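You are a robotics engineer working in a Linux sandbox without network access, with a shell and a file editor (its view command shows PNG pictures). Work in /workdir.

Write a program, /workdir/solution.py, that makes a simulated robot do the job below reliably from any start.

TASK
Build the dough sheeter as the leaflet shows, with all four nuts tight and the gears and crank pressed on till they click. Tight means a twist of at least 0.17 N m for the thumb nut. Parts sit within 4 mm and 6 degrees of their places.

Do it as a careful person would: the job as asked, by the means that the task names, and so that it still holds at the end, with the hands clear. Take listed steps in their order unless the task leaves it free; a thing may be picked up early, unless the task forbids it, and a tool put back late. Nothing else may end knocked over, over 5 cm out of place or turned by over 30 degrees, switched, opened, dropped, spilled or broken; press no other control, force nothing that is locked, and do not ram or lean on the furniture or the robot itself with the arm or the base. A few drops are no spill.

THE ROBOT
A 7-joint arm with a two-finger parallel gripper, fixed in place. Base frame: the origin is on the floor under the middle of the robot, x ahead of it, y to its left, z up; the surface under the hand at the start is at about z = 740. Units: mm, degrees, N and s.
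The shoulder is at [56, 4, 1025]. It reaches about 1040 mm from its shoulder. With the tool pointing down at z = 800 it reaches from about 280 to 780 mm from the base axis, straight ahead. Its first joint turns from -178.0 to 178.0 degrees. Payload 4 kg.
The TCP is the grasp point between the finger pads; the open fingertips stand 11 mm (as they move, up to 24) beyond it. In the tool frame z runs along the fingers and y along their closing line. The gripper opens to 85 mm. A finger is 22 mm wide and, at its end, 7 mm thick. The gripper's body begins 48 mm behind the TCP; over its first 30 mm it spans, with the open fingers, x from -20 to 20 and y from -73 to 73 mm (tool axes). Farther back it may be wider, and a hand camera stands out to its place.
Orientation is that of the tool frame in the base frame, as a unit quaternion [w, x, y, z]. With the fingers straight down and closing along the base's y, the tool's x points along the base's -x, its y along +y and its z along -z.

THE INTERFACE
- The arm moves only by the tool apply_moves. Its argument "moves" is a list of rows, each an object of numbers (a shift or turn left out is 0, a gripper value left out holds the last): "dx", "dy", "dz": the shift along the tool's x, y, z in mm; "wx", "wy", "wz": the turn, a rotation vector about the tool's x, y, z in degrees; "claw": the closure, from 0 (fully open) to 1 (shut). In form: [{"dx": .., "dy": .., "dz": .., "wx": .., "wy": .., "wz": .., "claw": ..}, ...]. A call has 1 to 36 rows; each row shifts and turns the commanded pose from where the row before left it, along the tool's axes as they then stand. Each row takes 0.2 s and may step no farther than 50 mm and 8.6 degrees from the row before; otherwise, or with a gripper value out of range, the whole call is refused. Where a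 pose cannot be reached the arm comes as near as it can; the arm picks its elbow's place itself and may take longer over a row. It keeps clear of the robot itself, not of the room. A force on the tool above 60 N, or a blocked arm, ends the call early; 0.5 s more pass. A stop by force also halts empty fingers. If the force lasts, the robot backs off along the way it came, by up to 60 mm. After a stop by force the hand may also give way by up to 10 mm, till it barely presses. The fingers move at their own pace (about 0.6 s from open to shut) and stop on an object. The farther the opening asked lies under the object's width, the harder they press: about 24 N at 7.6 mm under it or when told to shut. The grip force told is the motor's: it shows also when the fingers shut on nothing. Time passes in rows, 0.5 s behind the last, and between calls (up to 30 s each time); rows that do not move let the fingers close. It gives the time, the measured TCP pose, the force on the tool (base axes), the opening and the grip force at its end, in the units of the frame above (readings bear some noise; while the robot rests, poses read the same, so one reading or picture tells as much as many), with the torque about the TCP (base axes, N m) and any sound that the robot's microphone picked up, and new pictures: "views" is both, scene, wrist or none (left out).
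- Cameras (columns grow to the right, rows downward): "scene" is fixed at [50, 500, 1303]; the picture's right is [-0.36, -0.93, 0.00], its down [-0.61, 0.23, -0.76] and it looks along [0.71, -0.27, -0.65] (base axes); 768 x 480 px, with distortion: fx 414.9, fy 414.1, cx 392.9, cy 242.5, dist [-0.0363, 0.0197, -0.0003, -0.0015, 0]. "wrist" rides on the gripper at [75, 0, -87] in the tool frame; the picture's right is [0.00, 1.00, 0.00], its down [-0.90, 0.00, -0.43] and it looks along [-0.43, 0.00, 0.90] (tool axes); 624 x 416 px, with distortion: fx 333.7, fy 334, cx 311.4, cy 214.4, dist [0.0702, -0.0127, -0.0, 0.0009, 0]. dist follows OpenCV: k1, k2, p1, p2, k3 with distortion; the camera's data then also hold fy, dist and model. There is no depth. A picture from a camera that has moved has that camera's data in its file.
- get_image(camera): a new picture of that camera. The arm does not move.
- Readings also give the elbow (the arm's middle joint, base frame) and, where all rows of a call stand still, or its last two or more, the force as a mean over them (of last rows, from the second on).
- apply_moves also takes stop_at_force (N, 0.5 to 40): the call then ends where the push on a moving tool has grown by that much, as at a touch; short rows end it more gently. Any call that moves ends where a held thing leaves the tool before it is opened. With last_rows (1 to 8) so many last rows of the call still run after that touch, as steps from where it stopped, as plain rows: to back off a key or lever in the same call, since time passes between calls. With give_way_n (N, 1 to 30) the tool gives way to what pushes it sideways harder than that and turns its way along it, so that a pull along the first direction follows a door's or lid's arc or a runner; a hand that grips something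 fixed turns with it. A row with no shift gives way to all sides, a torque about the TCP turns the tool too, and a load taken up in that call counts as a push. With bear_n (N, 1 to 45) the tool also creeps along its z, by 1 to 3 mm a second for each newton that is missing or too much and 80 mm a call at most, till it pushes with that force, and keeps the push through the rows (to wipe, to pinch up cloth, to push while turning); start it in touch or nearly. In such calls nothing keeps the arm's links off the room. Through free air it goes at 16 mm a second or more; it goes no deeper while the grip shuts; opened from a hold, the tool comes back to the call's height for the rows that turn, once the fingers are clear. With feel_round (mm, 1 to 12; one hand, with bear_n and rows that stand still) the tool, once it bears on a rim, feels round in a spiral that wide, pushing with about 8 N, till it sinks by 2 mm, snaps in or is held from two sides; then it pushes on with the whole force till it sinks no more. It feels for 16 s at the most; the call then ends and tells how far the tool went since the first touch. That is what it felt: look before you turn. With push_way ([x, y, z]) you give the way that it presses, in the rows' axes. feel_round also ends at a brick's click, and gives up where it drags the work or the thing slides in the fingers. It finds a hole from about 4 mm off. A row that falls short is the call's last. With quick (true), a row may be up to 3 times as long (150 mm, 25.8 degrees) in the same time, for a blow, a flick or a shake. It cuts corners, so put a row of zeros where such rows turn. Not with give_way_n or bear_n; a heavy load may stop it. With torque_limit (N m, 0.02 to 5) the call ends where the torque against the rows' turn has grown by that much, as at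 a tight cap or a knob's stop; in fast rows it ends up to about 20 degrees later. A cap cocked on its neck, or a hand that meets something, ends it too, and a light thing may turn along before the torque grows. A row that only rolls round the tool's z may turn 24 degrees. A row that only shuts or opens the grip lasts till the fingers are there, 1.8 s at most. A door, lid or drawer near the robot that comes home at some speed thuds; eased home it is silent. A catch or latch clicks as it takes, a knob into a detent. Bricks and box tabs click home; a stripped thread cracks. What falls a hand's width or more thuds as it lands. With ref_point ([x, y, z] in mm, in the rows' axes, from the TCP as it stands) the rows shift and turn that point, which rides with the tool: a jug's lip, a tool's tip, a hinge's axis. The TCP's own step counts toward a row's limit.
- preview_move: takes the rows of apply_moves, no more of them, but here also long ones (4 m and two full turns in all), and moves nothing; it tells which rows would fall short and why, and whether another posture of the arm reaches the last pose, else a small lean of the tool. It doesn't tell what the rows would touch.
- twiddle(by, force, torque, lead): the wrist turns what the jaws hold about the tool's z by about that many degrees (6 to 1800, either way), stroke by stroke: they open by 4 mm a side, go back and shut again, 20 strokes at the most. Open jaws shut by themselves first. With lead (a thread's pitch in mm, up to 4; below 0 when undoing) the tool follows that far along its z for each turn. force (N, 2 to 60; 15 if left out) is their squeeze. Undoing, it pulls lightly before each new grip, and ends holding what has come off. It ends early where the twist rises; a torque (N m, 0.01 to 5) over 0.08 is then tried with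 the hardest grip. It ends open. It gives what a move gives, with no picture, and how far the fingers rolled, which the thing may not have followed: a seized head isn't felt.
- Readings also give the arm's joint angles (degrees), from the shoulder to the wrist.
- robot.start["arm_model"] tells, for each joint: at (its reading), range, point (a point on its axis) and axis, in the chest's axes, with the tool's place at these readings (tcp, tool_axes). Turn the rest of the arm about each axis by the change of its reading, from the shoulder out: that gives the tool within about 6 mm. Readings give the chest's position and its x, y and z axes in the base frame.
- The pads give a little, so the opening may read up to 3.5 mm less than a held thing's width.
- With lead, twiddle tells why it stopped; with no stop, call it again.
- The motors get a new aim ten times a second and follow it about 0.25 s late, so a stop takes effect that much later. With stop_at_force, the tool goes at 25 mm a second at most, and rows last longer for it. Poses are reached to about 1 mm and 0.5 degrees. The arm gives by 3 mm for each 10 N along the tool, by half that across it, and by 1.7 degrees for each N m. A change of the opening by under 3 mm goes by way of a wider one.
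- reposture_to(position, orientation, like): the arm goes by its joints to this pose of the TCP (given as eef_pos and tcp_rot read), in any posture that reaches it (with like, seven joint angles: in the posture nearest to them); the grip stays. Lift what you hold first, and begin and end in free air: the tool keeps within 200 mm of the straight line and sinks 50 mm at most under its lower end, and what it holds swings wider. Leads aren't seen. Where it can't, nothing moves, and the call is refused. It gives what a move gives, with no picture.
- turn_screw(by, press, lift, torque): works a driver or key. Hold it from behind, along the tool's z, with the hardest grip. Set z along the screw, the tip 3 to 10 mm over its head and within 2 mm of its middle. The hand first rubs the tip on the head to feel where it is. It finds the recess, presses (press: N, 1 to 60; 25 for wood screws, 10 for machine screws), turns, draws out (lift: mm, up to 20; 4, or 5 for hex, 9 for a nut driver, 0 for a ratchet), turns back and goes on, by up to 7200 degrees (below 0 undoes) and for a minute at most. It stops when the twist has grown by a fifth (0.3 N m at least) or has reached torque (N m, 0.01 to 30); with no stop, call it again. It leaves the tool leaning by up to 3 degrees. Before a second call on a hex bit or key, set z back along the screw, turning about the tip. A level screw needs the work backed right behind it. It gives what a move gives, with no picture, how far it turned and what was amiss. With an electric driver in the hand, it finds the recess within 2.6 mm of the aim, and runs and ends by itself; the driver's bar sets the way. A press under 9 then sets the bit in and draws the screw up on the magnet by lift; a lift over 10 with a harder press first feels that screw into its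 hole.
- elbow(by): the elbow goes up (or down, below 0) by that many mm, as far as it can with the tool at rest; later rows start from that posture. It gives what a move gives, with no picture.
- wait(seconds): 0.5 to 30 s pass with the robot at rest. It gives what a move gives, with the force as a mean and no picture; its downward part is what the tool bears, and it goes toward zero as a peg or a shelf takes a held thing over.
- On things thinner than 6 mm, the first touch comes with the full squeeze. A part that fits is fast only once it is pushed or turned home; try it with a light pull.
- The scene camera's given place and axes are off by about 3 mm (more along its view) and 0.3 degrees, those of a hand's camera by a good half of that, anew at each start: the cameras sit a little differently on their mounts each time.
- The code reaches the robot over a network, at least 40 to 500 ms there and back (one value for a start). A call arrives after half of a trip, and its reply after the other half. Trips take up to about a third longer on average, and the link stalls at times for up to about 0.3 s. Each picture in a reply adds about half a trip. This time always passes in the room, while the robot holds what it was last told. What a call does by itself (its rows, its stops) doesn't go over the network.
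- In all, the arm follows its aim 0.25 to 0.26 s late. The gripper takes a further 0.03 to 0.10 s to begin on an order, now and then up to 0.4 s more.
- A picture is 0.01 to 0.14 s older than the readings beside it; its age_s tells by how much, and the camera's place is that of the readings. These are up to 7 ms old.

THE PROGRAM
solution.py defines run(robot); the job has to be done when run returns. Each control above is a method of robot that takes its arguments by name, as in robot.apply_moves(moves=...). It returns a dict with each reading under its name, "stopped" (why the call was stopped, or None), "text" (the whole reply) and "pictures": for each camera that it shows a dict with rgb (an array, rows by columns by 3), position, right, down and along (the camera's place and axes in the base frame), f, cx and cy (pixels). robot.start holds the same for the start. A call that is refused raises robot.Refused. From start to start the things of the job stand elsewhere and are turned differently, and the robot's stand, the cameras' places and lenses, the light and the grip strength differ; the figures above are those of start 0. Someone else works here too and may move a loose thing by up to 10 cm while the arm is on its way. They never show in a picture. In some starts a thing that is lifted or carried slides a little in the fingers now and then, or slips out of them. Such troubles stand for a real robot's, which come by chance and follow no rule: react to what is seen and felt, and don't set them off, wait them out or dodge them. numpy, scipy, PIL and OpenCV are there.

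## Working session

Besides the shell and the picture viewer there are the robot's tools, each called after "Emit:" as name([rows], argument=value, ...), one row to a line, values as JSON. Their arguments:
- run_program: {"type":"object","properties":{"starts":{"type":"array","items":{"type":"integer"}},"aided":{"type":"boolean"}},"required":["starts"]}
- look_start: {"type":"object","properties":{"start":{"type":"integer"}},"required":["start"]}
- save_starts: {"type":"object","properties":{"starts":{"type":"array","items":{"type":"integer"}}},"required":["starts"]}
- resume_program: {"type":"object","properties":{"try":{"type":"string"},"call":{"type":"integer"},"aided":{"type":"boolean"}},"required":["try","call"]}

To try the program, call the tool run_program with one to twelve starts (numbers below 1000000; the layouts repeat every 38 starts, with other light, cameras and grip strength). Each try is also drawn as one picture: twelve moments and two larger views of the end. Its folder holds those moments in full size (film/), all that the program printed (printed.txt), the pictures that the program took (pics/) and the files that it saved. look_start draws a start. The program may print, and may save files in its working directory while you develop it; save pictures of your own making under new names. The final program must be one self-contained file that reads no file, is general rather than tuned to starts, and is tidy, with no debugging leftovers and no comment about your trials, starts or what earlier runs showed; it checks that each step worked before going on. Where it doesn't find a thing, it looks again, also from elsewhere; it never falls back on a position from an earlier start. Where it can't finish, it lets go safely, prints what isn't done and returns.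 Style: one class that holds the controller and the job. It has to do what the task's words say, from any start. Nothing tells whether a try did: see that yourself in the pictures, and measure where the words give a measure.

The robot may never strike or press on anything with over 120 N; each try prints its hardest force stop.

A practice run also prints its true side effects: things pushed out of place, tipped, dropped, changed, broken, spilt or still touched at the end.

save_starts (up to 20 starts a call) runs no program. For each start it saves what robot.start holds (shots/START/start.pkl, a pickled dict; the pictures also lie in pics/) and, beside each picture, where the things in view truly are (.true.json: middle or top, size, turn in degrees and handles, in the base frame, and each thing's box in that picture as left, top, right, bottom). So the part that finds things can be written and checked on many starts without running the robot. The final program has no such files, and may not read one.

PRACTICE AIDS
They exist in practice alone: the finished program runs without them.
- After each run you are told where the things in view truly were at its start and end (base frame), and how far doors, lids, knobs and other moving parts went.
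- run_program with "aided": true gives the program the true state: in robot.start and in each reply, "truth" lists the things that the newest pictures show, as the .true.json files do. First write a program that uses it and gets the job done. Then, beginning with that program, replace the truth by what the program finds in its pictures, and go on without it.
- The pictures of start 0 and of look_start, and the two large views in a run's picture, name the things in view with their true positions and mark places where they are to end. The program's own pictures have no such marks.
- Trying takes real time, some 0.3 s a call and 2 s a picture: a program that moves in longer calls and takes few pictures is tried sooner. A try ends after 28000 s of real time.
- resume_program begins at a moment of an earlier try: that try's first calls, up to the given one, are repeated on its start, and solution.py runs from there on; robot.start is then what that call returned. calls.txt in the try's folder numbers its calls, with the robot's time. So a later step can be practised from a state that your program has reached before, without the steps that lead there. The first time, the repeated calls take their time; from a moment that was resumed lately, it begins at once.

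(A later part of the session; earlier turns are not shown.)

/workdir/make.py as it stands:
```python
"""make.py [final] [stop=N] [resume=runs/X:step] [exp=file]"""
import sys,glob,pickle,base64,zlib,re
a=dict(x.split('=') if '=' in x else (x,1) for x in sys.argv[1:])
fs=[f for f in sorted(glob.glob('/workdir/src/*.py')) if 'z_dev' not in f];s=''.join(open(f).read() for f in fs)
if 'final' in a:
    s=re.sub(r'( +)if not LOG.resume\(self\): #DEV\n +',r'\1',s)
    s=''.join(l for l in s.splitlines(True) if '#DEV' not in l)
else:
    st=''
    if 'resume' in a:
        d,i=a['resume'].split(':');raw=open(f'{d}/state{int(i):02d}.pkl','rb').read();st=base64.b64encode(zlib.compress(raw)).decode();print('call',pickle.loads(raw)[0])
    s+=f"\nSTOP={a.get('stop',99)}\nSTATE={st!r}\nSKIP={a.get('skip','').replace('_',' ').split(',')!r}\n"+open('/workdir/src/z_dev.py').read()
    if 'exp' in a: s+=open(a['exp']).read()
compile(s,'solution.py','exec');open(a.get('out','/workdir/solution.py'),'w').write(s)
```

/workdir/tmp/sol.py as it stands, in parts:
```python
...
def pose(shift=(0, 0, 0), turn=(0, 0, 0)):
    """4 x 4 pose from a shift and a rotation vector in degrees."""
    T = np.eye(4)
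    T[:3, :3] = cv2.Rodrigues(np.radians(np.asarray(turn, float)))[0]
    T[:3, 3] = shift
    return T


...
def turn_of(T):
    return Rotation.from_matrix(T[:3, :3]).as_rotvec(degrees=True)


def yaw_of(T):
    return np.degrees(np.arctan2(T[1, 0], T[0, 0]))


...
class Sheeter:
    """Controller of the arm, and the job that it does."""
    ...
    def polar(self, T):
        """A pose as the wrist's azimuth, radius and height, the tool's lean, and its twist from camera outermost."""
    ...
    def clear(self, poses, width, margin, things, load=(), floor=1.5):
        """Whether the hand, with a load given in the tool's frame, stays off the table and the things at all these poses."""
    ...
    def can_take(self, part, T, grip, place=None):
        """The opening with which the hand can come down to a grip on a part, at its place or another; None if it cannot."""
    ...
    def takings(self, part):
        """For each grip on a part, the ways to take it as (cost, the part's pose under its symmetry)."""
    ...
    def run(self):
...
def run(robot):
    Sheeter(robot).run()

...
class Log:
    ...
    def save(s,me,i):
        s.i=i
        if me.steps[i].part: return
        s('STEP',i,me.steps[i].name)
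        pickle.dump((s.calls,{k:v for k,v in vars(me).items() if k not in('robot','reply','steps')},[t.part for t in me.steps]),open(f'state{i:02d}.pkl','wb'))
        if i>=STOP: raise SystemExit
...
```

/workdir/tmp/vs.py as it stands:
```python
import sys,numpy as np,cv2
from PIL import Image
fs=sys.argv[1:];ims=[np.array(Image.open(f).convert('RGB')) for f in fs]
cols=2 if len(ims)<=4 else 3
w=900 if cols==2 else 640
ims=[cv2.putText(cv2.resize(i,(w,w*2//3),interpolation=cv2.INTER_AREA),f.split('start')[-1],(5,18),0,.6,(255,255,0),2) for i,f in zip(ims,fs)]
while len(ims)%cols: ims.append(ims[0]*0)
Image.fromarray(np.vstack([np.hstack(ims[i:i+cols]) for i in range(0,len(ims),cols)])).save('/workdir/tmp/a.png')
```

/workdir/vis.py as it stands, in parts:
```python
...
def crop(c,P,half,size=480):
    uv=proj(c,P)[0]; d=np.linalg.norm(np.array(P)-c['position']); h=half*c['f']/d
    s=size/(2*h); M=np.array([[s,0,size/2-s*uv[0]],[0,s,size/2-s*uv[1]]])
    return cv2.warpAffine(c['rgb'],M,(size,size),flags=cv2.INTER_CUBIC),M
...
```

```bash
cd /workdir && awk '/grasp crank/{f=1} f' runs/016_start12/log.txt | sed 's/  */ /g' | cut -c1-190 | tail -n +4 | grep -v -E "Traceback" | head -40; ls runs/016_start12 | grep -E "_1[678]_"; python3 tmp/vs.py runs/016_start4/v116_04_hand.jpg runs/016_start2/v272_16_hand.jpg runs/016_start2/v308_17_hand.jpg runs/016_start12/v304_17_hand.jpg
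```

```text
[341 761s 1153r] mv 1 w0 [ 396.8 -203.6 768.1] e [ 1.4 -0.7 0.3] 0.2 F [-1.3, -0.1, 0.4] M [0.0, -0.02, 0.01] w 22.1 q [14, 117, -18, 27, -55] 
[342 762s 1156r] mv 4 [ 397.4 -202.8 813. ] e [2. 0.1 0.2] 0.1 F [-0.1, -0.1, -1.1] M [-0.02, -0.02, 0.0] w 22.1 q [17, 115, -16, 35, -58] 
[343 767s 1161r] mv 18 [ 490.7 -101.9 859.6] e [ 0.2 0.1 -0.2] 0.4 F [0.5, -0.5, -0.3] M [-0.01, 0.0, 0.02] w 22.1 q [10, 104, -7, 46, -48] 
[344 767s 1163r] in hand [-0.65 -0.17 0. ] [-0. 0.01 0.06] found 0.33 of 85
[344 767s 1163r] in hand [ 2.54 -0.48 -4.47] [ 0.41 3.19 -0.49] found 0.43 of 87
[344 767s 1163r] base [-0.18 1.68] 0.03 found 0.62 of 118
[344 767s 1163r] host steel roller [0. 0. 0.] [0. 0. 0.] found 0.00 of 0
[345 769s 1166r] mv 3 [486. -89.3 860.6] e [ 0.4 -0.4 0.8] 0.3 F [-0.4, -1.6, -1.5] M [-0.01, -0.03, -0.04] w 22.1 q [10, 105, -7, 46, -49] 
[346 770s 1167r] mv 1 [485.6 -88.4 858.9] e [ 0. 0.5 -0.9] 0.3 F [-0.7, -0.4, -0.8] M [-0.01, 0.0, -0.02] w 22.1 q [10, 105, -7, 45, -49] 
[347 771s 1169r] mv 1 [486.6 -89.7 859.9] e [ 1. -0.8 0.1] 0.3 F [-0.4, 0.3, -0.7] M [0.01, 0.0, 0.05] w 22.1 q [10, 104, -6, 46, -50] 
[348 772s 1170r] mv 1 [485.9 -88.3 859.9] e [0.3 0.6 0.1] 0.3 F [0.3, -0.1, -0.6] M [-0.01, -0.02, -0.01] w 22.1 q [10, 105, -6, 46, -50] 
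[349 774s 1175r] mv 7 stop=7 [481.4 -79.5 859.1] e [-0.4 0.1 -0.7] 0.4 F [-0.3, 1.2, -2.3] M [-0.01, -0.16, -0.03] w 21.4 q [10, 106, -7, 45, -51] 
[349 774s 1175r] entered -7.6232431672222365
[350 777s 1184r] mv 9 stop=7 [478. -70. 859.4] e [ 0.8 -1.8 -0.3] 0.3 F [2.2, -3.4, -1.6] M [0.0, -0.19, 0.14] w 21.9 q [10, 107, -7, 44, -52] heard: snap
[350 777s 1184r] seated -1.244056475341204 [-1.24 0.1 -0.63]
[351 779s 1190r] mv 10 stop=5 [478.4 -69.6 858.9] e [ 5. -10.7 -0.8] 0.1 F [1.3, -2.1, -2.0] M [0.02, -0.1, 0.03] w 21.9 q [10, 107, -7, 44, -52] stopped in row 5: FORCE; 
[351 779s 1190r] pressed -1.6205754923584492
[352 782s 1199r] mv 10 stop=9 [477.9 -69.7 859.6] e [ 3.2 -9.4 0.7] 0.3 F [1.4, -2.5, -2.3] M [0.02, -0.13, -0.02] w 21.9 q [10, 107, -7, 44, -52] stopped in row 9: FORCE; 
[352 782s 1199r] pressed -1.625894873522185
[353 784s 1207r] mv 10 stop=13 [478.6 -68.7 860.9] e [ 4.4 -8.3 1.3] 0.5 F [5.8, -14.1, -2.2] M [-0.11, -0.1, 0.25] w 21.9 q [10, 107, -6, 44, -53] 
[353 784s 1207r] pressed -2.139881431484986
[354 787s 1217r] mv 10 stop=17 [479.1 -63.1 862.1] e [ 4.2 -3.7 1.2] 0.7 F [11.8, -19.7, -2.0] M [-0.33, -0.23, 0.39] w 22.5 q [10, 108, -6, 43, -54] 
[354 787s 1217r] pressed -6.997044412979189
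[356 789s 1225r] mv 1 w28 [479.4 -63.5 862.4] e [ 0.3 -0.4 0.3] 0.4 F [1.2, -0.9, 0.4] M [-0.01, 0.0, 0.05] w 27.5 q [10, 108, -6, 43, -54] 
[357 792s 1237r] mv 7 [469.9 -51.1 954.2] e [-7.2 10.6 -2.9] 1.6 F [0.0, -0.3, 0.2] M [-0.02, 0.01, 0.01] w 27.5 q [11, 101, -4, 60, -56] 
[358 793s 1238r] mv 1 w85 [470.1 -51.3 954. ] e [ 0.2 -0.2 -0.2] 0.0 F [-0.4, 1.5, 0.5] M [-0.02, -0.01, -0.02] w 85.1 q [11, 101, -5, 60, -56] 
[359 793s 1240r] press 0.11136706776865896 [-35.18 559.7 23.27 27.09 42.01 -32.82]
[359 793s 1242r] TROUBLE no free way
v262_16_take.jpg
v268_16_hand.jpg
v296_16_check.jpg
v298_17_take.jpg
v304_17_hand.jpg
v333_17_check.jpg
v338_18_take.jpg
v344_18_hand.jpg
```

View /workdir/tmp/a.png

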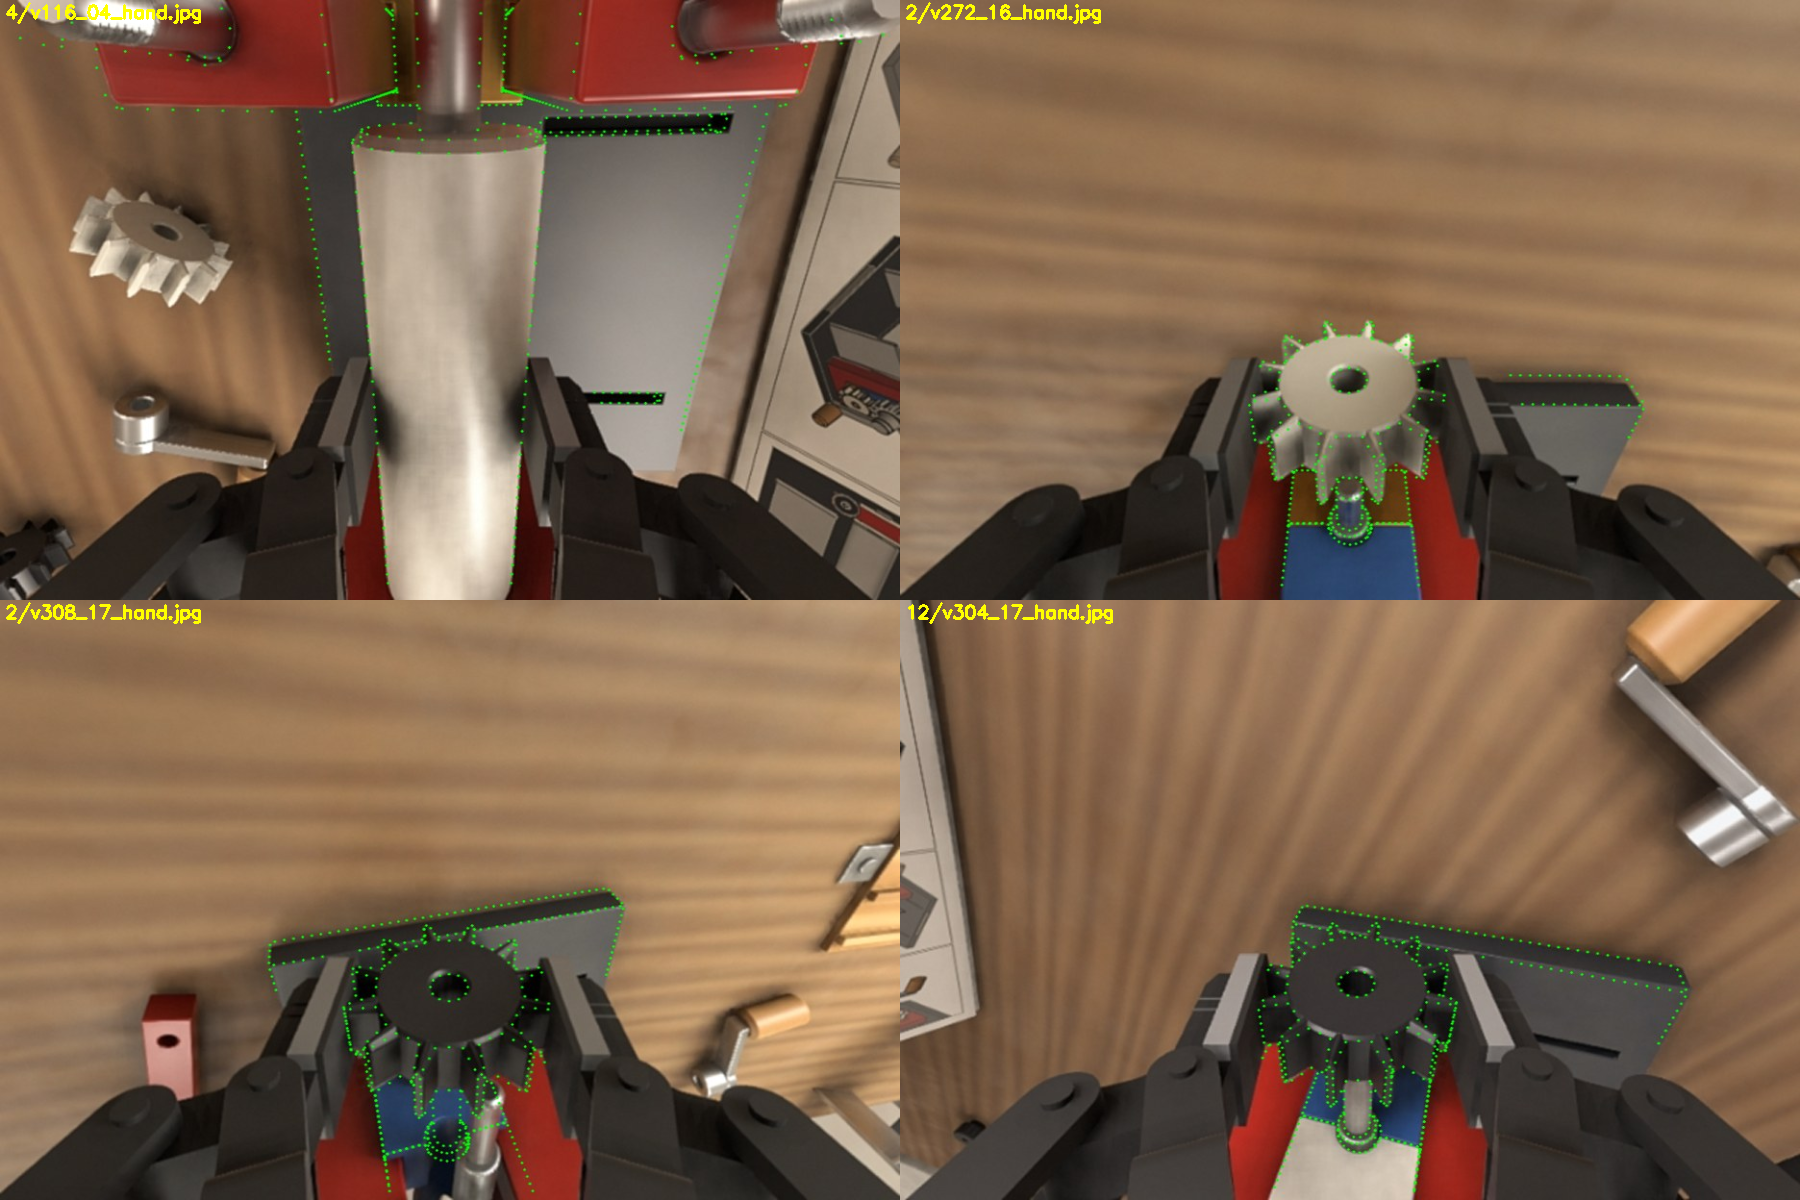

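```bash
cd /workdir && ls runs/016_start12 runs/016_start12/film | grep -v -E "^v|^state"
python3 - <<'E'
from PIL import Image
import glob
im=Image.open('/workdir/runs/016_start12/film.png');print(im.size)
w,h=im.size;im.crop((0,int(h*0.55),w,h)).save('/workdir/tmp/a.png')
E
grep -h "in hand" runs/01[56]_start*/log.txt | awk 'NR%2==0' | sed 's/.*in hand//; s/[][]/ /g' | awk '{if ($1<-2.5||$1>1||$3>3||$3<-1.5||$5>2.5||$5<-2.5) print}'; awk '/STEP 11/{f=1} f' runs/016_start31/log.txt | sed 's/  */ /g' | cut -c1-200 | head -8
```

```text
runs/016_start12:
calls.txt
film
film.png
log.txt
pics
printed.txt
solution.py

runs/016_start12/film:
00_0s.png
01_33s.png
02_64s.png
03_126s.png
04_163s.png
05_219s.png
06_263s.png
07_341s.png
08_426s.png
09_531s.png
10_657s.png
11_793s.png
(1280, 1000)
   1.11  0.38 -0.56   -0.01 -0.32  0.02  found 0.66 of 84
  -1.96 -0.01  3.17    0.04 -0.89 -0.    found 0.63 of 48
  -1.13 -0.22  1.19   -0.05  3.72 -0.02  found 0.50 of 45
  -1.76  0.92  1.89   -0.12 -3.39  0.57  found 0.52 of 86
  -2.69  0.26  2.95   -0.16  2.82  0.03  found 0.57 of 36
  -2.47  0.14  2.47   -0.25  2.97  0.01  found 0.59 of 38
  -1.74  0.26  2.32    0.2   2.93 -0.02  found 0.60 of 45
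  1.02 0.67 0.27   -0.39 -0.42  0.2   found 0.71 of 168
   1.22  1.04 -0.9     0.03  0.06 -0.24  found 0.67 of 129
   2.54 -0.48 -4.47    0.41  3.19 -0.49  found 0.43 of 87
  -0.29  0.41  0.87   -0.17 -3.39  0.56  found 0.51 of 88
  -2.67  0.39  2.1     0.37  0.7  -0.84  found 0.51 of 159
  -1.42  0.13  1.23   -0.07 -2.9   0.41  found 0.57 of 86
[262 549s 741r] STEP 11 cap bar
[262 549s 742r] TROUBLE no grip on the cap bar
[262 549s 742r] TROUBLE no grip on the cap bar
[262 549s 743r] TROUBLE no grip on the cap bar
[262 549s 743r] TROUBLE no grip on the cap bar
[262 549s 744r] TROUBLE no grip on the cap bar
[262 549s 744r] Traceback (most recent call last): | File "solution.py", line 1348, in run | else: me.run() | ~~~~~~^^ | File "solution.py", line 1290, in run | self.build(step) | ~~~~~~~~~~^^^^^^ | F
```

View /workdir/tmp/a.png

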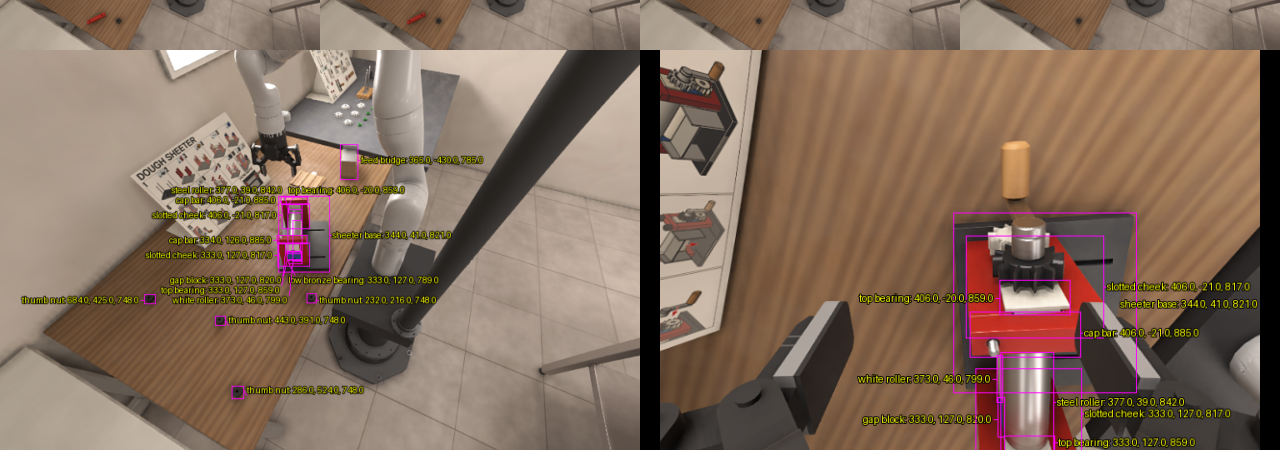

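```bash
cd /workdir && export OMP_NUM_THREADS=1 && cat > tmp/st.py <<'E'
import subprocess;subprocess.run('python3 make.py out=tmp/sol.py',shell=True)
exec(open('/workdir/dev.py').read());exec(compile(open('tmp/sol.py').read(),'tmp/sol.py','exec'))
def load(d,i):
    s=int(d.split('start')[-1])%38;st=pickle.load(open(f'shots/{s}/start.pkl','rb'));me=Sheeter(Item(start=st))
    c,v,parts=pickle.load(open(f'{d}/state{i:02d}.pkl','rb'));vars(me).update(v)
    for t,p in zip(me.steps,parts): t.part=p
    return me
E
cat > tmp/t1.py <<'E'
exec(open('tmp/st.py').read())
me=load('runs/016_start31',11)
for t in me.things:
    if not t.seated: print(t.name,t.pose[:3,3],yaw_of(t.pose),turn_of(t.pose))
p=[t for t in me.things if t.name=='cap bar' and not t.seated][0]
for g,ways in me.takings(p):
    for c,U in ways[:1]: print(round(c,1),me.polar(U@g.pose).round(),me.can_take(p,U@g.pose,g), me.clear([U@g.pose],g.width,2,[]))
E
python3 tmp/t1.py | head -40; grep -E "found (red|cap|.*cap bar:)" runs/016_start31/log.txt | cut -c1-400
```

```text
leaflet [640.32 434.27 740.  ] -43.06776737497363 [  0.    -0.   -43.07]
feed bridge [666.22 -68.07 785.  ] 147.03981479305546 [  0.    -0.   147.04]
cap bar [435.62 648.85 748.  ] 50.56385923460685 [ 0.   -0.   50.56]
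thumb nut [ 88.67 492.24 748.5 ] 0.002160264290805555 [-0.  0.  0.]
thumb nut [229.57 397.98 748.5 ] 0.016729762525737157 [0.   0.   0.02]
thumb nut [303.78 202.45 748.5 ] 0.22513214601918535 [0.   0.   0.23]
thumb nut [349.34 614.36 748.5 ] 0.005343245694816823 [ 0.   -0.    0.01]
black gear [517.45  -2.66 764.3 ] -53.787770636318264 [  0.    -0.   -53.79]
white gear [472.4   34.62 764.3 ] -20.976158196023697 [  0.    -0.   -20.98]
crank [539.36  67.25 750.3 ] -47.72704337690574 [  0.    -0.   -47.73]
rack [760.31  83.05 740.  ] -44.99293279325812 [  0.     0.   -44.99]
[33 73s 172r] found top bearing:[598. 408. 757.]:0.87 gap block:[379. 313. 761.]:0.86 top bearing:[356. 135. 757.]:0.85 bronze bearing:[153. 618. 750.]:0.83 gap block:[345. 754. 762.]:0.82 cap bar:[436. 649. 748.]:0.81 thumb nut:[ 89. 492. 748.]:0.78 thumb nut:[230. 398. 748.]:0.78 cap bar:[467. 498. 748.]:0.78 bronze bearing:[228. 476. 750.]:0.75 thumb nut:[304. 202. 748.]:0.75 thumb nut:[349. 61
```

```bash
cd /workdir && cat > tmp/stat.py <<'E'
import re,sys,glob,collections,numpy as np
np.set_printoptions(suppress=True,precision=2,linewidth=200)
A=collections.defaultdict(list)
for d in sys.argv[1:]:
    name='';nh=0
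    for l in open(d+'/log.txt'):
        t=l.split('] ',1)[1] if '] ' in l else ''
        num=lambda s:[float(x) for x in re.findall(r'-?\d+\.?\d*(?:e[-+]?\d+)?',s)]
        if t.startswith('STEP'): name=' '.join(t.split()[2:])
        elif t.startswith('again'): A['again',name].append(num(t)[-2])
        elif t.startswith('base'): A['base',name].append(num(t)[-2])
        elif t.startswith('in hand'): A['hand%d'%(nh%2),name].append(num(t)[-2]);nh+=1
        elif t.startswith('check'):
            n=num(t)
            if len(n)>=8: A['check',name].append(n[-2]);A['checkd',name].append(np.linalg.norm(n[:3]));A['checka',name].append(np.linalg.norm(n[3:6]));A['checkn',name].append(n[-1])
        elif t.startswith('seated'): A['seated',name].append(num(t)[0])
for k in sorted(A): print(f'{k[0]:7s}{k[1]:15s}',len(A[k]),np.percentile(A[k],(0,10,50,90,100)))
E
python3 tmp/stat.py runs/01[56]_start* | grep -v -E "^hand1"; grep -B1 -A12 "STEP 13" runs/015_start8/log.txt | tail -3 | cut -c1-200;  awk '/STEP 13/{f=1} /STEP 14/{f=0} f' runs/015_start8/log.txt | sed 's/  */ /g' | cut -c1-260 | tail -14
```

```text
again  black gear      3 [0.53 0.54 0.56 0.58 0.58]
again  bronze bearing  28 [0.   0.67 0.76 0.78 0.8 ]
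again  cap bar         15 [0.79 0.82 0.86 0.88 0.89]
again  cheek           20 [0.62 0.65 0.72 0.78 0.88]
again  crank           1 [0.57 0.57 0.57 0.57 0.57]
again  gap block       24 [0.   0.76 0.8  0.84 0.85]
again  steel roller    8 [0.59 0.6  0.62 0.64 0.64]
again  thumb nut       12 [0.57 0.58 0.63 0.65 0.66]
again  top bearing     16 [0.83 0.83 0.87 0.89 0.89]
again  white gear      7 [0.61 0.61 0.63 0.65 0.66]
again  white roller    9 [0.68 0.69 0.71 0.73 0.74]
base                   20 [0.63 0.64 0.68 0.7  0.72]
base   black gear      7 [0.19 0.24 0.35 0.55 0.58]
base   bronze bearing  38 [0.53 0.58 0.64 0.69 0.71]
base   cap bar         30 [0.56 0.61 0.67 0.7  0.71]
base   cheek           40 [0.49 0.65 0.7  0.75 0.78]
base   crank           1 [0.62 0.62 0.62 0.62 0.62]
base   gap block       32 [0.6  0.62 0.67 0.69 0.7 ]
base   steel roller    16 [0.44 0.51 0.59 0.62 0.67]
base   thumb nut       24 [0.55 0.59 0.63 0.67 0.68]
base   top bearing     32 [0.58 0.6  0.66 0.69 0.72]
base   white gear      8 [0.22 0.23 0.58 0.61 0.62]
base   white roller    18 [0.39 0.46 0.57 0.63 0.66]
check  black gear      1 [0.54 0.54 0.54 0.54 0.54]
check  bronze bearing  19 [0.   0.   0.   0.7  0.76]
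check  cap bar         15 [0.71 0.72 0.75 0.77 0.78]
check  cheek           20 [0.72 0.74 0.81 0.84 0.86]
check  gap block       16 [0.64 0.65 0.72 0.77 0.81]
check  steel roller    8 [0.7  0.71 0.76 0.77 0.78]
check  thumb nut       12 [0.53 0.57 0.61 0.69 0.7 ]
check  top bearing     16 [0.85 0.86 0.87 0.89 0.89]
check  white gear      3 [0.19 0.28 0.64 0.76 0.79]
check  white roller    8 [0.71 0.72 0.76 0.78 0.79]
checka black gear      1 [1.67 1.67 1.67 1.67 1.67]
checka bronze bearing  19 [0.   0.   0.   1.06 1.22]
checka cap bar         15 [0.26 0.56 1.39 2.04 2.4 ]
checka cheek           20 [0.07 0.12 0.29 0.39 0.47]
checka gap block       16 [0.34 0.71 1.57 2.89 3.82]
checka steel roller    8 [0.32 0.34 0.73 0.86 0.97]
checka thumb nut       12 [0.21 0.37 0.81 1.07 1.08]
checka top bearing     16 [0.1  0.23 0.52 0.65 0.75]
checka white gear      3 [1.   1.16 1.79 1.82 1.83]
checka white roller    8 [0.38 0.51 0.69 0.94 0.96]
checkd black gear      1 [2.97 2.97 2.97 2.97 2.97]
checkd bronze bearing  19 [0.   0.   0.   0.86 1.55]
checkd cap bar         15 [0.13 0.26 0.56 0.78 1.21]
checkd cheek           20 [0.27 0.32 0.51 0.9  0.99]
checkd gap block       16 [0.19 0.37 0.97 2.27 2.98]
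checkd steel roller    8 [0.54 0.58 0.9  1.44 2.2 ]
checkd thumb nut       12 [0.17 0.18 0.4  0.68 0.97]
checkd top bearing     16 [0.48 0.53 0.79 1.05 1.13]
checkd white gear      3 [0.56 0.72 1.38 1.4  1.4 ]
checkd white roller    8 [0.33 0.49 0.81 1.02 1.24]
checkn black gear      1 [166. 166. 166. 166. 166.]
checkn bronze bearing  19 [ 0.   0.   0.  22.8 27. ]
checkn cap bar         15 [105.  107.  107.  109.2 110. ]
checkn cheek           20 [152.  174.8 181.  182.  183. ]
checkn gap block       16 [ 84.   89.5  94.5 110.5 122. ]
checkn steel roller    8 [112.  122.5 134.  146.2 149. ]
checkn thumb nut       12 [49.  49.  49.5 50.  50. ]
checkn top bearing     16 [105. 106. 108. 110. 111.]
checkn white gear      3 [165.  165.2 166.  166.8 167. ]
checkn white roller    8 [130.  131.4 134.  142.3 143. ]
hand0  black gear      3 [0.32 0.33 0.35 0.37 0.37]
hand0  bronze bearing  19 [0.57 0.59 0.64 0.69 0.7 ]
hand0  cap bar         15 [0.58 0.58 0.67 0.74 0.75]
hand0  cheek           20 [0.55 0.56 0.66 0.73 0.76]
hand0  crank           1 [0.33 0.33 0.33 0.33 0.33]
hand0  gap block       16 [0.66 0.67 0.68 0.72 0.72]
hand0  steel roller    8 [0.46 0.52 0.6  0.64 0.66]
hand0  thumb nut       12 [0.39 0.44 0.48 0.55 0.55]
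hand0  top bearing     16 [0.58 0.62 0.67 0.71 0.72]
hand0  white gear      4 [0.44 0.44 0.49 0.53 0.53]
hand0  white roller    9 [0.54 0.57 0.68 0.69 0.71]
seated black gear      1 [-0.96 -0.96 -0.96 -0.96 -0.96]
seated bronze bearing  19 [2.5  8.49 9.16 9.63 9.81]
seated cap bar         15 [ 0.01  0.15  0.36  0.96 14.43]
seated cheek           20 [0.   0.16 0.38 0.59 0.68]
seated crank           1 [-1.24 -1.24 -1.24 -1.24 -1.24]
seated gap block       16 [-0.02  0.22  0.44  0.66  0.7 ]
seated steel roller    8 [-0.44 -0.41 -0.21  0.38  0.48]
seated thumb nut       12 [2.78 3.39 5.16 6.24 6.29]
seated top bearing     16 [-0.58 -0.51  0.24  0.47  0.54]
seated white gear      4 [-2.19 -2.1  -1.86 -1.7  -1.65]
seated white roller    8 [-0.23 -0.19 -0.02  0.38  0.5 ]
[298 781s 1446r] in hand [-2.47  0.14  2.47] [-0.25  2.97  0.01] found 0.59 of 38
[298 781s 1446r] base [-0.16  0.32] 0.11 found 0.59 of 781
[298 781s 1446r] host base [-0.31  0.14 -0.  ] [-0.    0.    0.01] found 0.49 of 15
[318 875s 1644r] mv 1 w33 [463.8 126. 924.6] e [0. 0. 0.1] 0.0 F [-0.6, 0.6, 0.0] M [-0.02, -0.06, -0.01] w 33.2 q [17, 99, -8, 60, -151] 
[319 880s 1649r] mv 14 [464.5 125.5 925.3] e [ 0.7 -0.5 0.8] 0.3 F [0.0, 0.9, 0.2] M [-0.04, -0.05, 0.0] w 33.2 q [-84, 97, 53, 84, 94] 
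[320 891s 1684r] mv 0 [464.6 125.4 923.8] e [0. 0. 0.] 0.0 F [0.3, -0.5, 0.2] M [-0.01, 0.02, 0.0] w 37.0 q [20, 99, -9, 60, -148] fingers rolled: 300.0 | strokes: 2
[321 892s 1685r] mv 1 w33 [464.6 125.4 923.8] e [0. 0. 0.] 0.0 F [0.2, 0.4, -0.3] M [-0.01, 0.0, -0.01] w 32.9 q [20, 99, -9, 60, -148] 
[322 897s 1689r] mv 13 [464.8 125.4 923.6] e [ 0.2 0. -0.2] 0.3 F [-0.1, 0.8, -0.1] M [-0.02, 0.03, 0.02] w 32.9 q [-93, 97, 59, 91, 86] 
[323 909s 1724r] mv 0 [464.7 125.7 923.3] e [0. 0. 0.] 0.0 F [0.6, 0.3, 0.3] M [0.01, -0.02, -0.02] w 36.6 q [17, 99, -8, 60, -152] fingers rolled: 300.0 | strokes: 2
[324 910s 1726r] mv 1 w33 [464.7 125.7 923.4] e [0. 0. 0.1] 0.0 F [0.0, -0.1, -0.1] M [0.01, -0.02, -0.03] w 32.7 q [17, 99, -8, 60, -152] 
[325 915s 1731r] mv 14 [464.2 125.6 923.5] e [-0.5 -0.1 0.2] 0.4 F [-0.7, -0.3, -0.7] M [0.03, 0.02, 0.02] w 32.7 q [-86, 97, 54, 85, 92] 
[326 930s 1769r] mv 0 [464. 125.7 923.3] e [0. 0. 0.] 0.0 F [0.3, -0.5, 0.0] M [-0.01, -0.02, 0.01] w 37.1 q [-67, 98, 40, 71, 33] fingers rolled: 70.0 | strokes: 3 | stopped: the twist at the wrist rose to the torque asked for
[327 931s 1770r] mv 1 w31 [464.1 125.7 923.4] e [0.1 0. 0.1] 0.0 F [0.1, -1.3, -0.1] M [0.01, 0.0, -0.01] w 31.0 q [-67, 98, 40, 71, 33] 
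[328 933s 1771r] mv 7 [ 467.5 127.9 1018.2] e [-0. 0.1 -0. ] 0.0 F [-0.4, 0.6, -0.1] M [0.03, 0.01, 0.02] w 31.0 q [-72, 86, 34, 85, 38] 
[329 934s 1773r] mv 1 w85 [ 467.6 127.5 1018.3] e [ 0.1 -0.3 0.1] 0.0 F [0.0, 0.7, -1.0] M [0.01, -0.01, -0.01] w 85.2 q [-72, 86, 34, 85, 38] 
[330 934s 1775r] base [-0.17 -0.29] 0.09 found 0.63 of 1156
[330 934s 1775r] check thumb nut [ 0.53 0.02 -0.18] [-0.17 0.13 -0.01] found 0.53 of 49
```

```bash
cd /workdir && grep -l "seated 14.4" runs/01[56]_start*/log.txt; grep -h -B14 -A8 "seated 14.4" runs/01[56]_start*/log.txt | sed 's/  */ /g' | cut -c1-210;  awk '/STEP 12/{f=1} /STEP 13/{f=0} f' runs/015_start8/log.txt | sed 's/  */ /g' | cut -c1-260 | grep "mv 0"
```

```text
runs/016_start2/log.txt
[235 483s 682r] mv 6 w34 [697.8 177. 788.5] e [ 0.6 -0.6 -0. ] 0.5 F [-0.4, 0.2, 0.0] M [0.0, 0.02, -0.02] w 33.6 q [19, 52, -19, 68, -78] 
[236 484s 684r] mv 5 stop=10 [697.7 177.2 767.9] e [ 0.5 -0.4 0.9] 0.6 F [0.1, -0.2, 1.0] M [-0.01, -0.01, 0.02] w 33.6 q [19, 53, -19, 66, -78] 
[237 485s 685r] mv 1 w0 [697.6 177.2 767.5] e [ 0.4 -0.4 0.5] 0.5 F [-0.2, -0.6, -0.7] M [-0.02, 0.0, -0.02] w 18.0 q [19, 53, -19, 66, -78] 
[238 487s 687r] mv 4 [697.9 176.7 812.7] e [ 0.7 -0.9 0.7] 0.5 F [0.3, -0.6, -1.2] M [0.02, 0.0, 0.01] w 18.0 q [20, 51, -18, 70, -78] 
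[239 492s 695r] mv 21 [397.9 -61.3 945.4] e [-0.1 0. -0.7] 0.3 F [-0.3, 0.6, -1.5] M [-0.01, 0.01, 0.02] w 18.0 q [30, 114, -8, 55, -67] 
[240 492s 696r] in hand [-0.56 0.28 0.09] [-0. 0.04 -0.09] found 0.58 of 107
[240 492s 696r] in hand [-0.89 0.44 0.09] [-0.08 0.96 -0.36] found 0.67 of 98
[240 492s 697r] base [0.15 0.32] 0.02 found 0.71 of 511
[240 492s 697r] host base [-0.05 0. 0. ] [-0. 0. -0.01] found 0.09 of 2
[241 494s 699r] mv 3 [398.7 -61.3 932.9] e [ 0.3 0.3 -0.3] 0.3 F [0.1, -0.6, -1.0] M [-0.03, 0.03, 0.0] w 18.0 q [30, 116, -9, 53, -66] 
[242 496s 703r] mv 7 stop=7 [397.7 -61.9 922.9] e [-0.7 -0.3 -0.3] 0.3 F [-1.4, 0.3, -0.7] M [-0.01, 0.0, 0.05] w 18.0 q [30, 117, -10, 51, -65] 
[242 496s 703r] entered -7.272766191795853
[243 497s 707r] mv 3 stop=10 [397.8 -61.7 919. ] e [-0.6 -0.1 9.6] 0.2 F [-2.0, 0.3, 0.7] M [0.06, 0.11, 0.01] w 18.0 q [30, 117, -10, 50, -64] stopped in row 3: FORCE; 
[244 498s 712r] mv 13 stop=7 [397.6 -61.7 918.6] e [-0.2 0. 18.4] 0.0 F [-1.2, 0.2, -0.6] M [-0.01, 0.04, 0.03] w 18.0 q [30, 117, -10, 50, -64] stopped in row 4: FORCE; 
[244 498s 712r] seated 14.426664801261863 [-0.78 0.02 14.43]
[245 499s 714r] mv 1 w25 [398.6 -60.8 918.6] e [1. 0.9 0. ] 0.0 F [0.6, -0.7, 0.7] M [-0.05, -0.02, -0.02] w 25.1 q [30, 117, -10, 50, -65] 
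[246 501s 716r] mv 7 [ 397.5 -62.4 1014.2] e [ 0.4 -0.1 0.6] 0.0 F [0.3, -0.4, 0.1] M [0.01, -0.01, 0.0] w 25.1 q [30, 106, -4, 68, -71] 
[247 502s 717r] mv 1 w85 [ 397.5 -62.5 1013.9] e [ 0.4 -0.2 0.3] 0.0 F [-0.2, -0.3, -0.3] M [0.02, 0.05, 0.0] w 85.2 q [30, 106, -4, 68, -71] 
[248 502s 719r] base [-0.13 -0.34] 0.06 found 0.68 of 916
[248 502s 719r] check cap bar [-0.35 0.5 -0.18] [-1.07 -0.11 -0.31] found 0.76 of 107
[248 502s 719r] STEP 11 cap bar
[249 509s 725r] mv 25 w85 [608.6 286.3 861.4] e [ 0.9 -0.2 -0.6] 0.1 F [0.2, -0.2, 0.0] M [-0.01, -0.01, 0.0] w 85.2 q [4, 61, -4, 68, -18] 
[250 509s 727r] again cap bar [-0.16 -0.16] 0.05 found 0.83 0.83 of 116
[283 643s 1126r] mv 0 [404.8 130.6 922.7] e [0. 0. 0.] 0.0 F [-0.4, 0.5, 0.5] M [0.02, 0.01, 0.0] w 34.8 q [89, 110, -45, 78, -175] fingers rolled: 950.0 | strokes: 6
[284 702s 1274r] mv 0 [404.4 130.9 920.7] e [0. 0. 0.] 0.0 F [0.5, 0.3, 0.4] M [0.01, 0.03, -0.01] w 34.8 q [89, 110, -45, 77, -175] fingers rolled: 720.0 | strokes: 5
[285 754s 1404r] mv 0 [404.5 131. 919.5] e [0. 0. 0.] 0.0 F [0.3, -1.3, 0.2] M [-0.01, 0.02, 0.03] w 34.8 q [62, 110, -28, 62, -123] fingers rolled: 515.0 | strokes: 5 | stopped: the twist at the wrist rose to the torque asked for
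```

```bash
cd /workdir && grep -B3 -A1 "slipped out" runs/015_start0/log.txt | sed 's/  */ /g' | cut -c1-330; grep -h "feel=" runs/01[2-6]_start*/log.txt | sed 's/  */ /g' | cut -c1-330 | head -5; grep -h -A8 "grasp steel" runs/016_start12/log.txt | sed 's/  */ /g' | cut -c1-150 | tail -5; cat > tmp/t2.py <<'E'
import json,glob,numpy as np
for s in range(38):
    b=None
    for f in glob.glob(f'/workdir/shots/{s}/pics/*scene*.true.json')+glob.glob(f'/workdir/shots/{s}/*scene*.true.json'):
        d=json.load(open(f));d=d if isinstance(d,list) else list(d.values())[0]
        for t in d:
            if 'base' in t['name']: b=t
    m=np.array(b['middle'][:2]);y=b.get('turn',b.get('turned'));a=np.radians(y);R=np.array([[np.cos(a),-np.sin(a)],[np.sin(a),np.cos(a)]])
    r=lambda p:round(np.linalg.norm(m+R@(np.array(p)+(0,28.75))-(56,4)))
    n=[r((x,y)) for x in(-82,82) for y in(-30,30)]
    print(s,'yaw',round(y),'nuts',min(n),max(n),'gear',r((106,0)),r((152,0)),end=' | ' if s%3<2 else '\n')
E
python3 tmp/t2.py
```

```text
[77 181s 249r] mv 5 stop=10 [392.7 111.8 770.5] e [0.4 0.1 0.1] 0.3 F [0.2, -0.2, 0.9] M [0.01, -0.01, 0.02] w 42.0 q [4, 124, -6, 22, 15] 
[78 183s 251r] mv 1 w0 [392.7 111.6 770.5] e [ 0.4 -0.1 0.1] 0.4 F [0.4, -0.2, 0.1] M [0.0, -0.01, 0.02] w 25.9 q [4, 124, -6, 22, 16] 
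[79 184s 254r] mv 4 [392.7 111.8 815.5] e [0.4 0.1 0.1] 0.4 F [0.2, -0.7, -0.1] M [0.02, 0.0, -0.01] w 0.1 q [5, 123, -4, 30, 14] 
[79 184s 254r] TROUBLE the bronze bearing slipped out
[80 189s 258r] mv 17 w85 [405.5 403.2 865.3] e [-0.5 -0.3 -0.1] 0.2 F [-1.0, -0.8, 0.1] M [0.03, 0.01, -0.03] w 85.4 q [-5, 83, 4, 57, 17] 
[165 340s 487r] mv 3 bear=8 feel=3 [433.8 128.6 852.7] e [ -1.4 2.1 -75. ] 1.3 F [-1.6, -3.2, 6.8] M [0.02, 0.12, -0.04] w 26.0 q [1, 113, 0, 40, -24] the tool went since the first touch: [-1.4, 2.1, -0.1]
[324 603s 914r] mv 3 bear=8 feel=3 [404.1 131.2 925.7] e [-0.2 0.1 -0.7] 2.2 F [0.8, 2.1, 6.5] M [-0.08, 0.06, -0.02] w 22.7 q [-8, 109, 4, 56, -2] the tool went since the first touch: [-0.2, 0.0, -0.7]
[350 727s 1160r] mv 3 bear=8 feel=3 [463.8 125.1 926.6] e [-0.4 0. -0.6] 2.1 F [3.5, 1.5, 7.4] M [-0.01, 0.04, -0.04] w 22.5 q [52, 101, -26, 63, 31] the tool went since the first touch: [-0.2, -0.1, -0.5]
[283 629s 995r] mv 3 bear=8 feel=3 [365.8 162.4 926.2] e [-0.1 0.1 -0.4] 0.8 F [1.0, -0.4, 0.6] M [-0.03, -0.05, 0.0] w 22.7 q [-10, 115, 4, 51, 7] the tool went since the first touch: [-0.2, 0.1, -0.4] | stopped in row 3: it sank and bears again, or is held from two sides; the commanded pose is now the measured one
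[304 850s 1555r] mv 3 bear=8 feel=3 [328.6 209.3 927.1] e [ 0.2 0.2 -0.4] 0.6 F [0.7, -0.3, 0.2] M [-0.03, 0.0, -0.02] w 24.5 q [40, 117, -12, 52, 15] the tool went since the first touch: [0.2, 0.2, -0.3] | stopped in row 3: it sank and bears again, or is held from two sides; the commanded pose is now the measured one
[176 429s 586r] mv 4 [ 532.4 -278.3 823.1] e [ 0.6 0.3 -1.1] 0.1 F [0.4, 0.9, -3.6] M [0.0, -0.02, 0.02] w 39.6 q [-2, 82, 1, 53, -60] 
[177 435s 592r] mv 26 [373.1 33.2 890.7] e [-1.1 1. -1.6] 0.1 F [0.1, 0.2, -4.1] M [0.03, 0.01, -0.01] w 39.6 q [-14, 123, 5, 42, -80] 
[178 435s 593r] in hand [-0.11 -0.18 -0.16] [ 0. 0.06 -0.09] found 0.56 of 88
[178 435s 593r] in hand [-0.03 -0.2 -1.09] [ 0.01 0.05 -0.07] found 0.67 of 88
[178 435s 594r] base [-0.27 0.25] -0.16 found 0.51 of 280Traceback (most recent call last):
  File "/workdir/tmp/t2.py", line 6, in <module>
    for t in d:
             ^
TypeError: 'float' object is not iterable
```

```bash
cd /workdir && sed -i "s/d=json.load(open(f));d=d if isinstance(d,list) else list(d.values())\[0\]/d=json.load(open(f));d=d if isinstance(d,list) else [v for v in d.values() if isinstance(v,list) and v and isinstance(v[0],dict)][0]/" tmp/t2.py && python3 tmp/t2.py 2>&1 | tail -15
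```

```text
Traceback (most recent call last):
  File "/workdir/tmp/t2.py", line 8, in <module>
    m=np.array(b['middle'][:2]);y=b.get('turn',b.get('turned'));a=np.radians(y);R=np.array([[np.cos(a),-np.sin(a)],[np.sin(a),np.cos(a)]])
               ~^^^^^^^^^^
KeyError: 'middle'
```

```bash
cd /workdir && f=$(ls shots/0/pics/*scene*.true.json shots/0/*scene*.true.json 2>/dev/null | head -1); head -c 500 $f | tr -d ' \n'
```

```text
{"time_s":0.0,"things":[{"name":"sheeterbase","centre":[604.0,107.0,821.0],"size":[210.0,167.0,162.0],"yaw":-94.0,"tilt":0,"foot_top_z":[740.0,902.0],"box":[414,155,540,280]},{"name":"slottedcheek","centre":[624.0,306.0,800.0],"size":[18.0,86.0,120.0],"yaw":-57.0,"tilt":0,"foot_top_z":[740.0,860.0],"box":[359,203,402,272]},{"name":"capbar","centre":[725.0,499.0,748.0],"size":[18.0,86.0,16.0],"yaw":-107.0,"tilt":0,"foot_top_z":[740.
```

```bash
cd /workdir && sed -i "s/b\['middle'\]/b['centre']/; s/b.get('turn',b.get('turned'))/b['yaw']/" tmp/t2.py && python3 tmp/t2.py 2>&1 | tail -15
```

```text
0 yaw -94 nuts 541 638 gear 569 568 | 1 yaw -95 nuts 478 587 gear 504 500 | 2 yaw 4 nuts 341 514 gear 531 577
3 yaw -90 nuts 488 594 gear 514 511 | 4 yaw 90 nuts 464 526 gear 498 509 | 5 yaw 2 nuts 390 556 gear 578 624
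6 yaw -86 nuts 445 510 gear 486 500 | 7 yaw -102 nuts 431 527 gear 460 462 | 8 yaw -95 nuts 335 424 gear 366 373
9 yaw -115 nuts 369 527 gear 379 356 | 10 yaw -97 nuts 483 606 gear 505 496 | 11 yaw 177 nuts 351 523 gear 333 288
12 yaw -68 nuts 275 378 gear 364 391 | 13 yaw 39 nuts 341 510 gear 531 577 | 14 yaw 158 nuts 345 518 gear 340 304
15 yaw -5 nuts 415 587 gear 605 651 | 16 yaw 80 nuts 287 393 gear 380 407 | 17 yaw 63 nuts 345 511 gear 516 556
18 yaw 136 nuts 378 515 gear 397 384 | 19 yaw 176 nuts 420 595 gear 409 368 | 20 yaw 174 nuts 235 405 gear 214 169
21 yaw -93 nuts 343 457 gear 369 367 | 22 yaw 158 nuts 378 550 gear 376 342 | 23 yaw -6 nuts 333 507 gear 517 561
24 yaw 17 nuts 341 511 gear 531 577 | 25 yaw -92 nuts 365 475 gear 392 391 | 26 yaw -10 nuts 458 633 gear 647 691
27 yaw 70 nuts 421 575 gear 572 608 | 28 yaw 137 nuts 337 471 gear 358 348 | 29 yaw 0 nuts 475 643 gear 664 710
30 yaw -91 nuts 476 582 gear 502 499 | 31 yaw -132 nuts 415 589 gear 407 369 | 32 yaw 92 nuts 348 422 gear 401 420
33 yaw 88 nuts 511 600 gear 580 598 | 34 yaw -100 nuts 346 469 gear 370 364 | 35 yaw -41 nuts 456 593 gear 585 617
36 yaw -149 nuts 381 555 gear 372 332 | 37 yaw -25 nuts 450 616 gear 619 658 | 
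```

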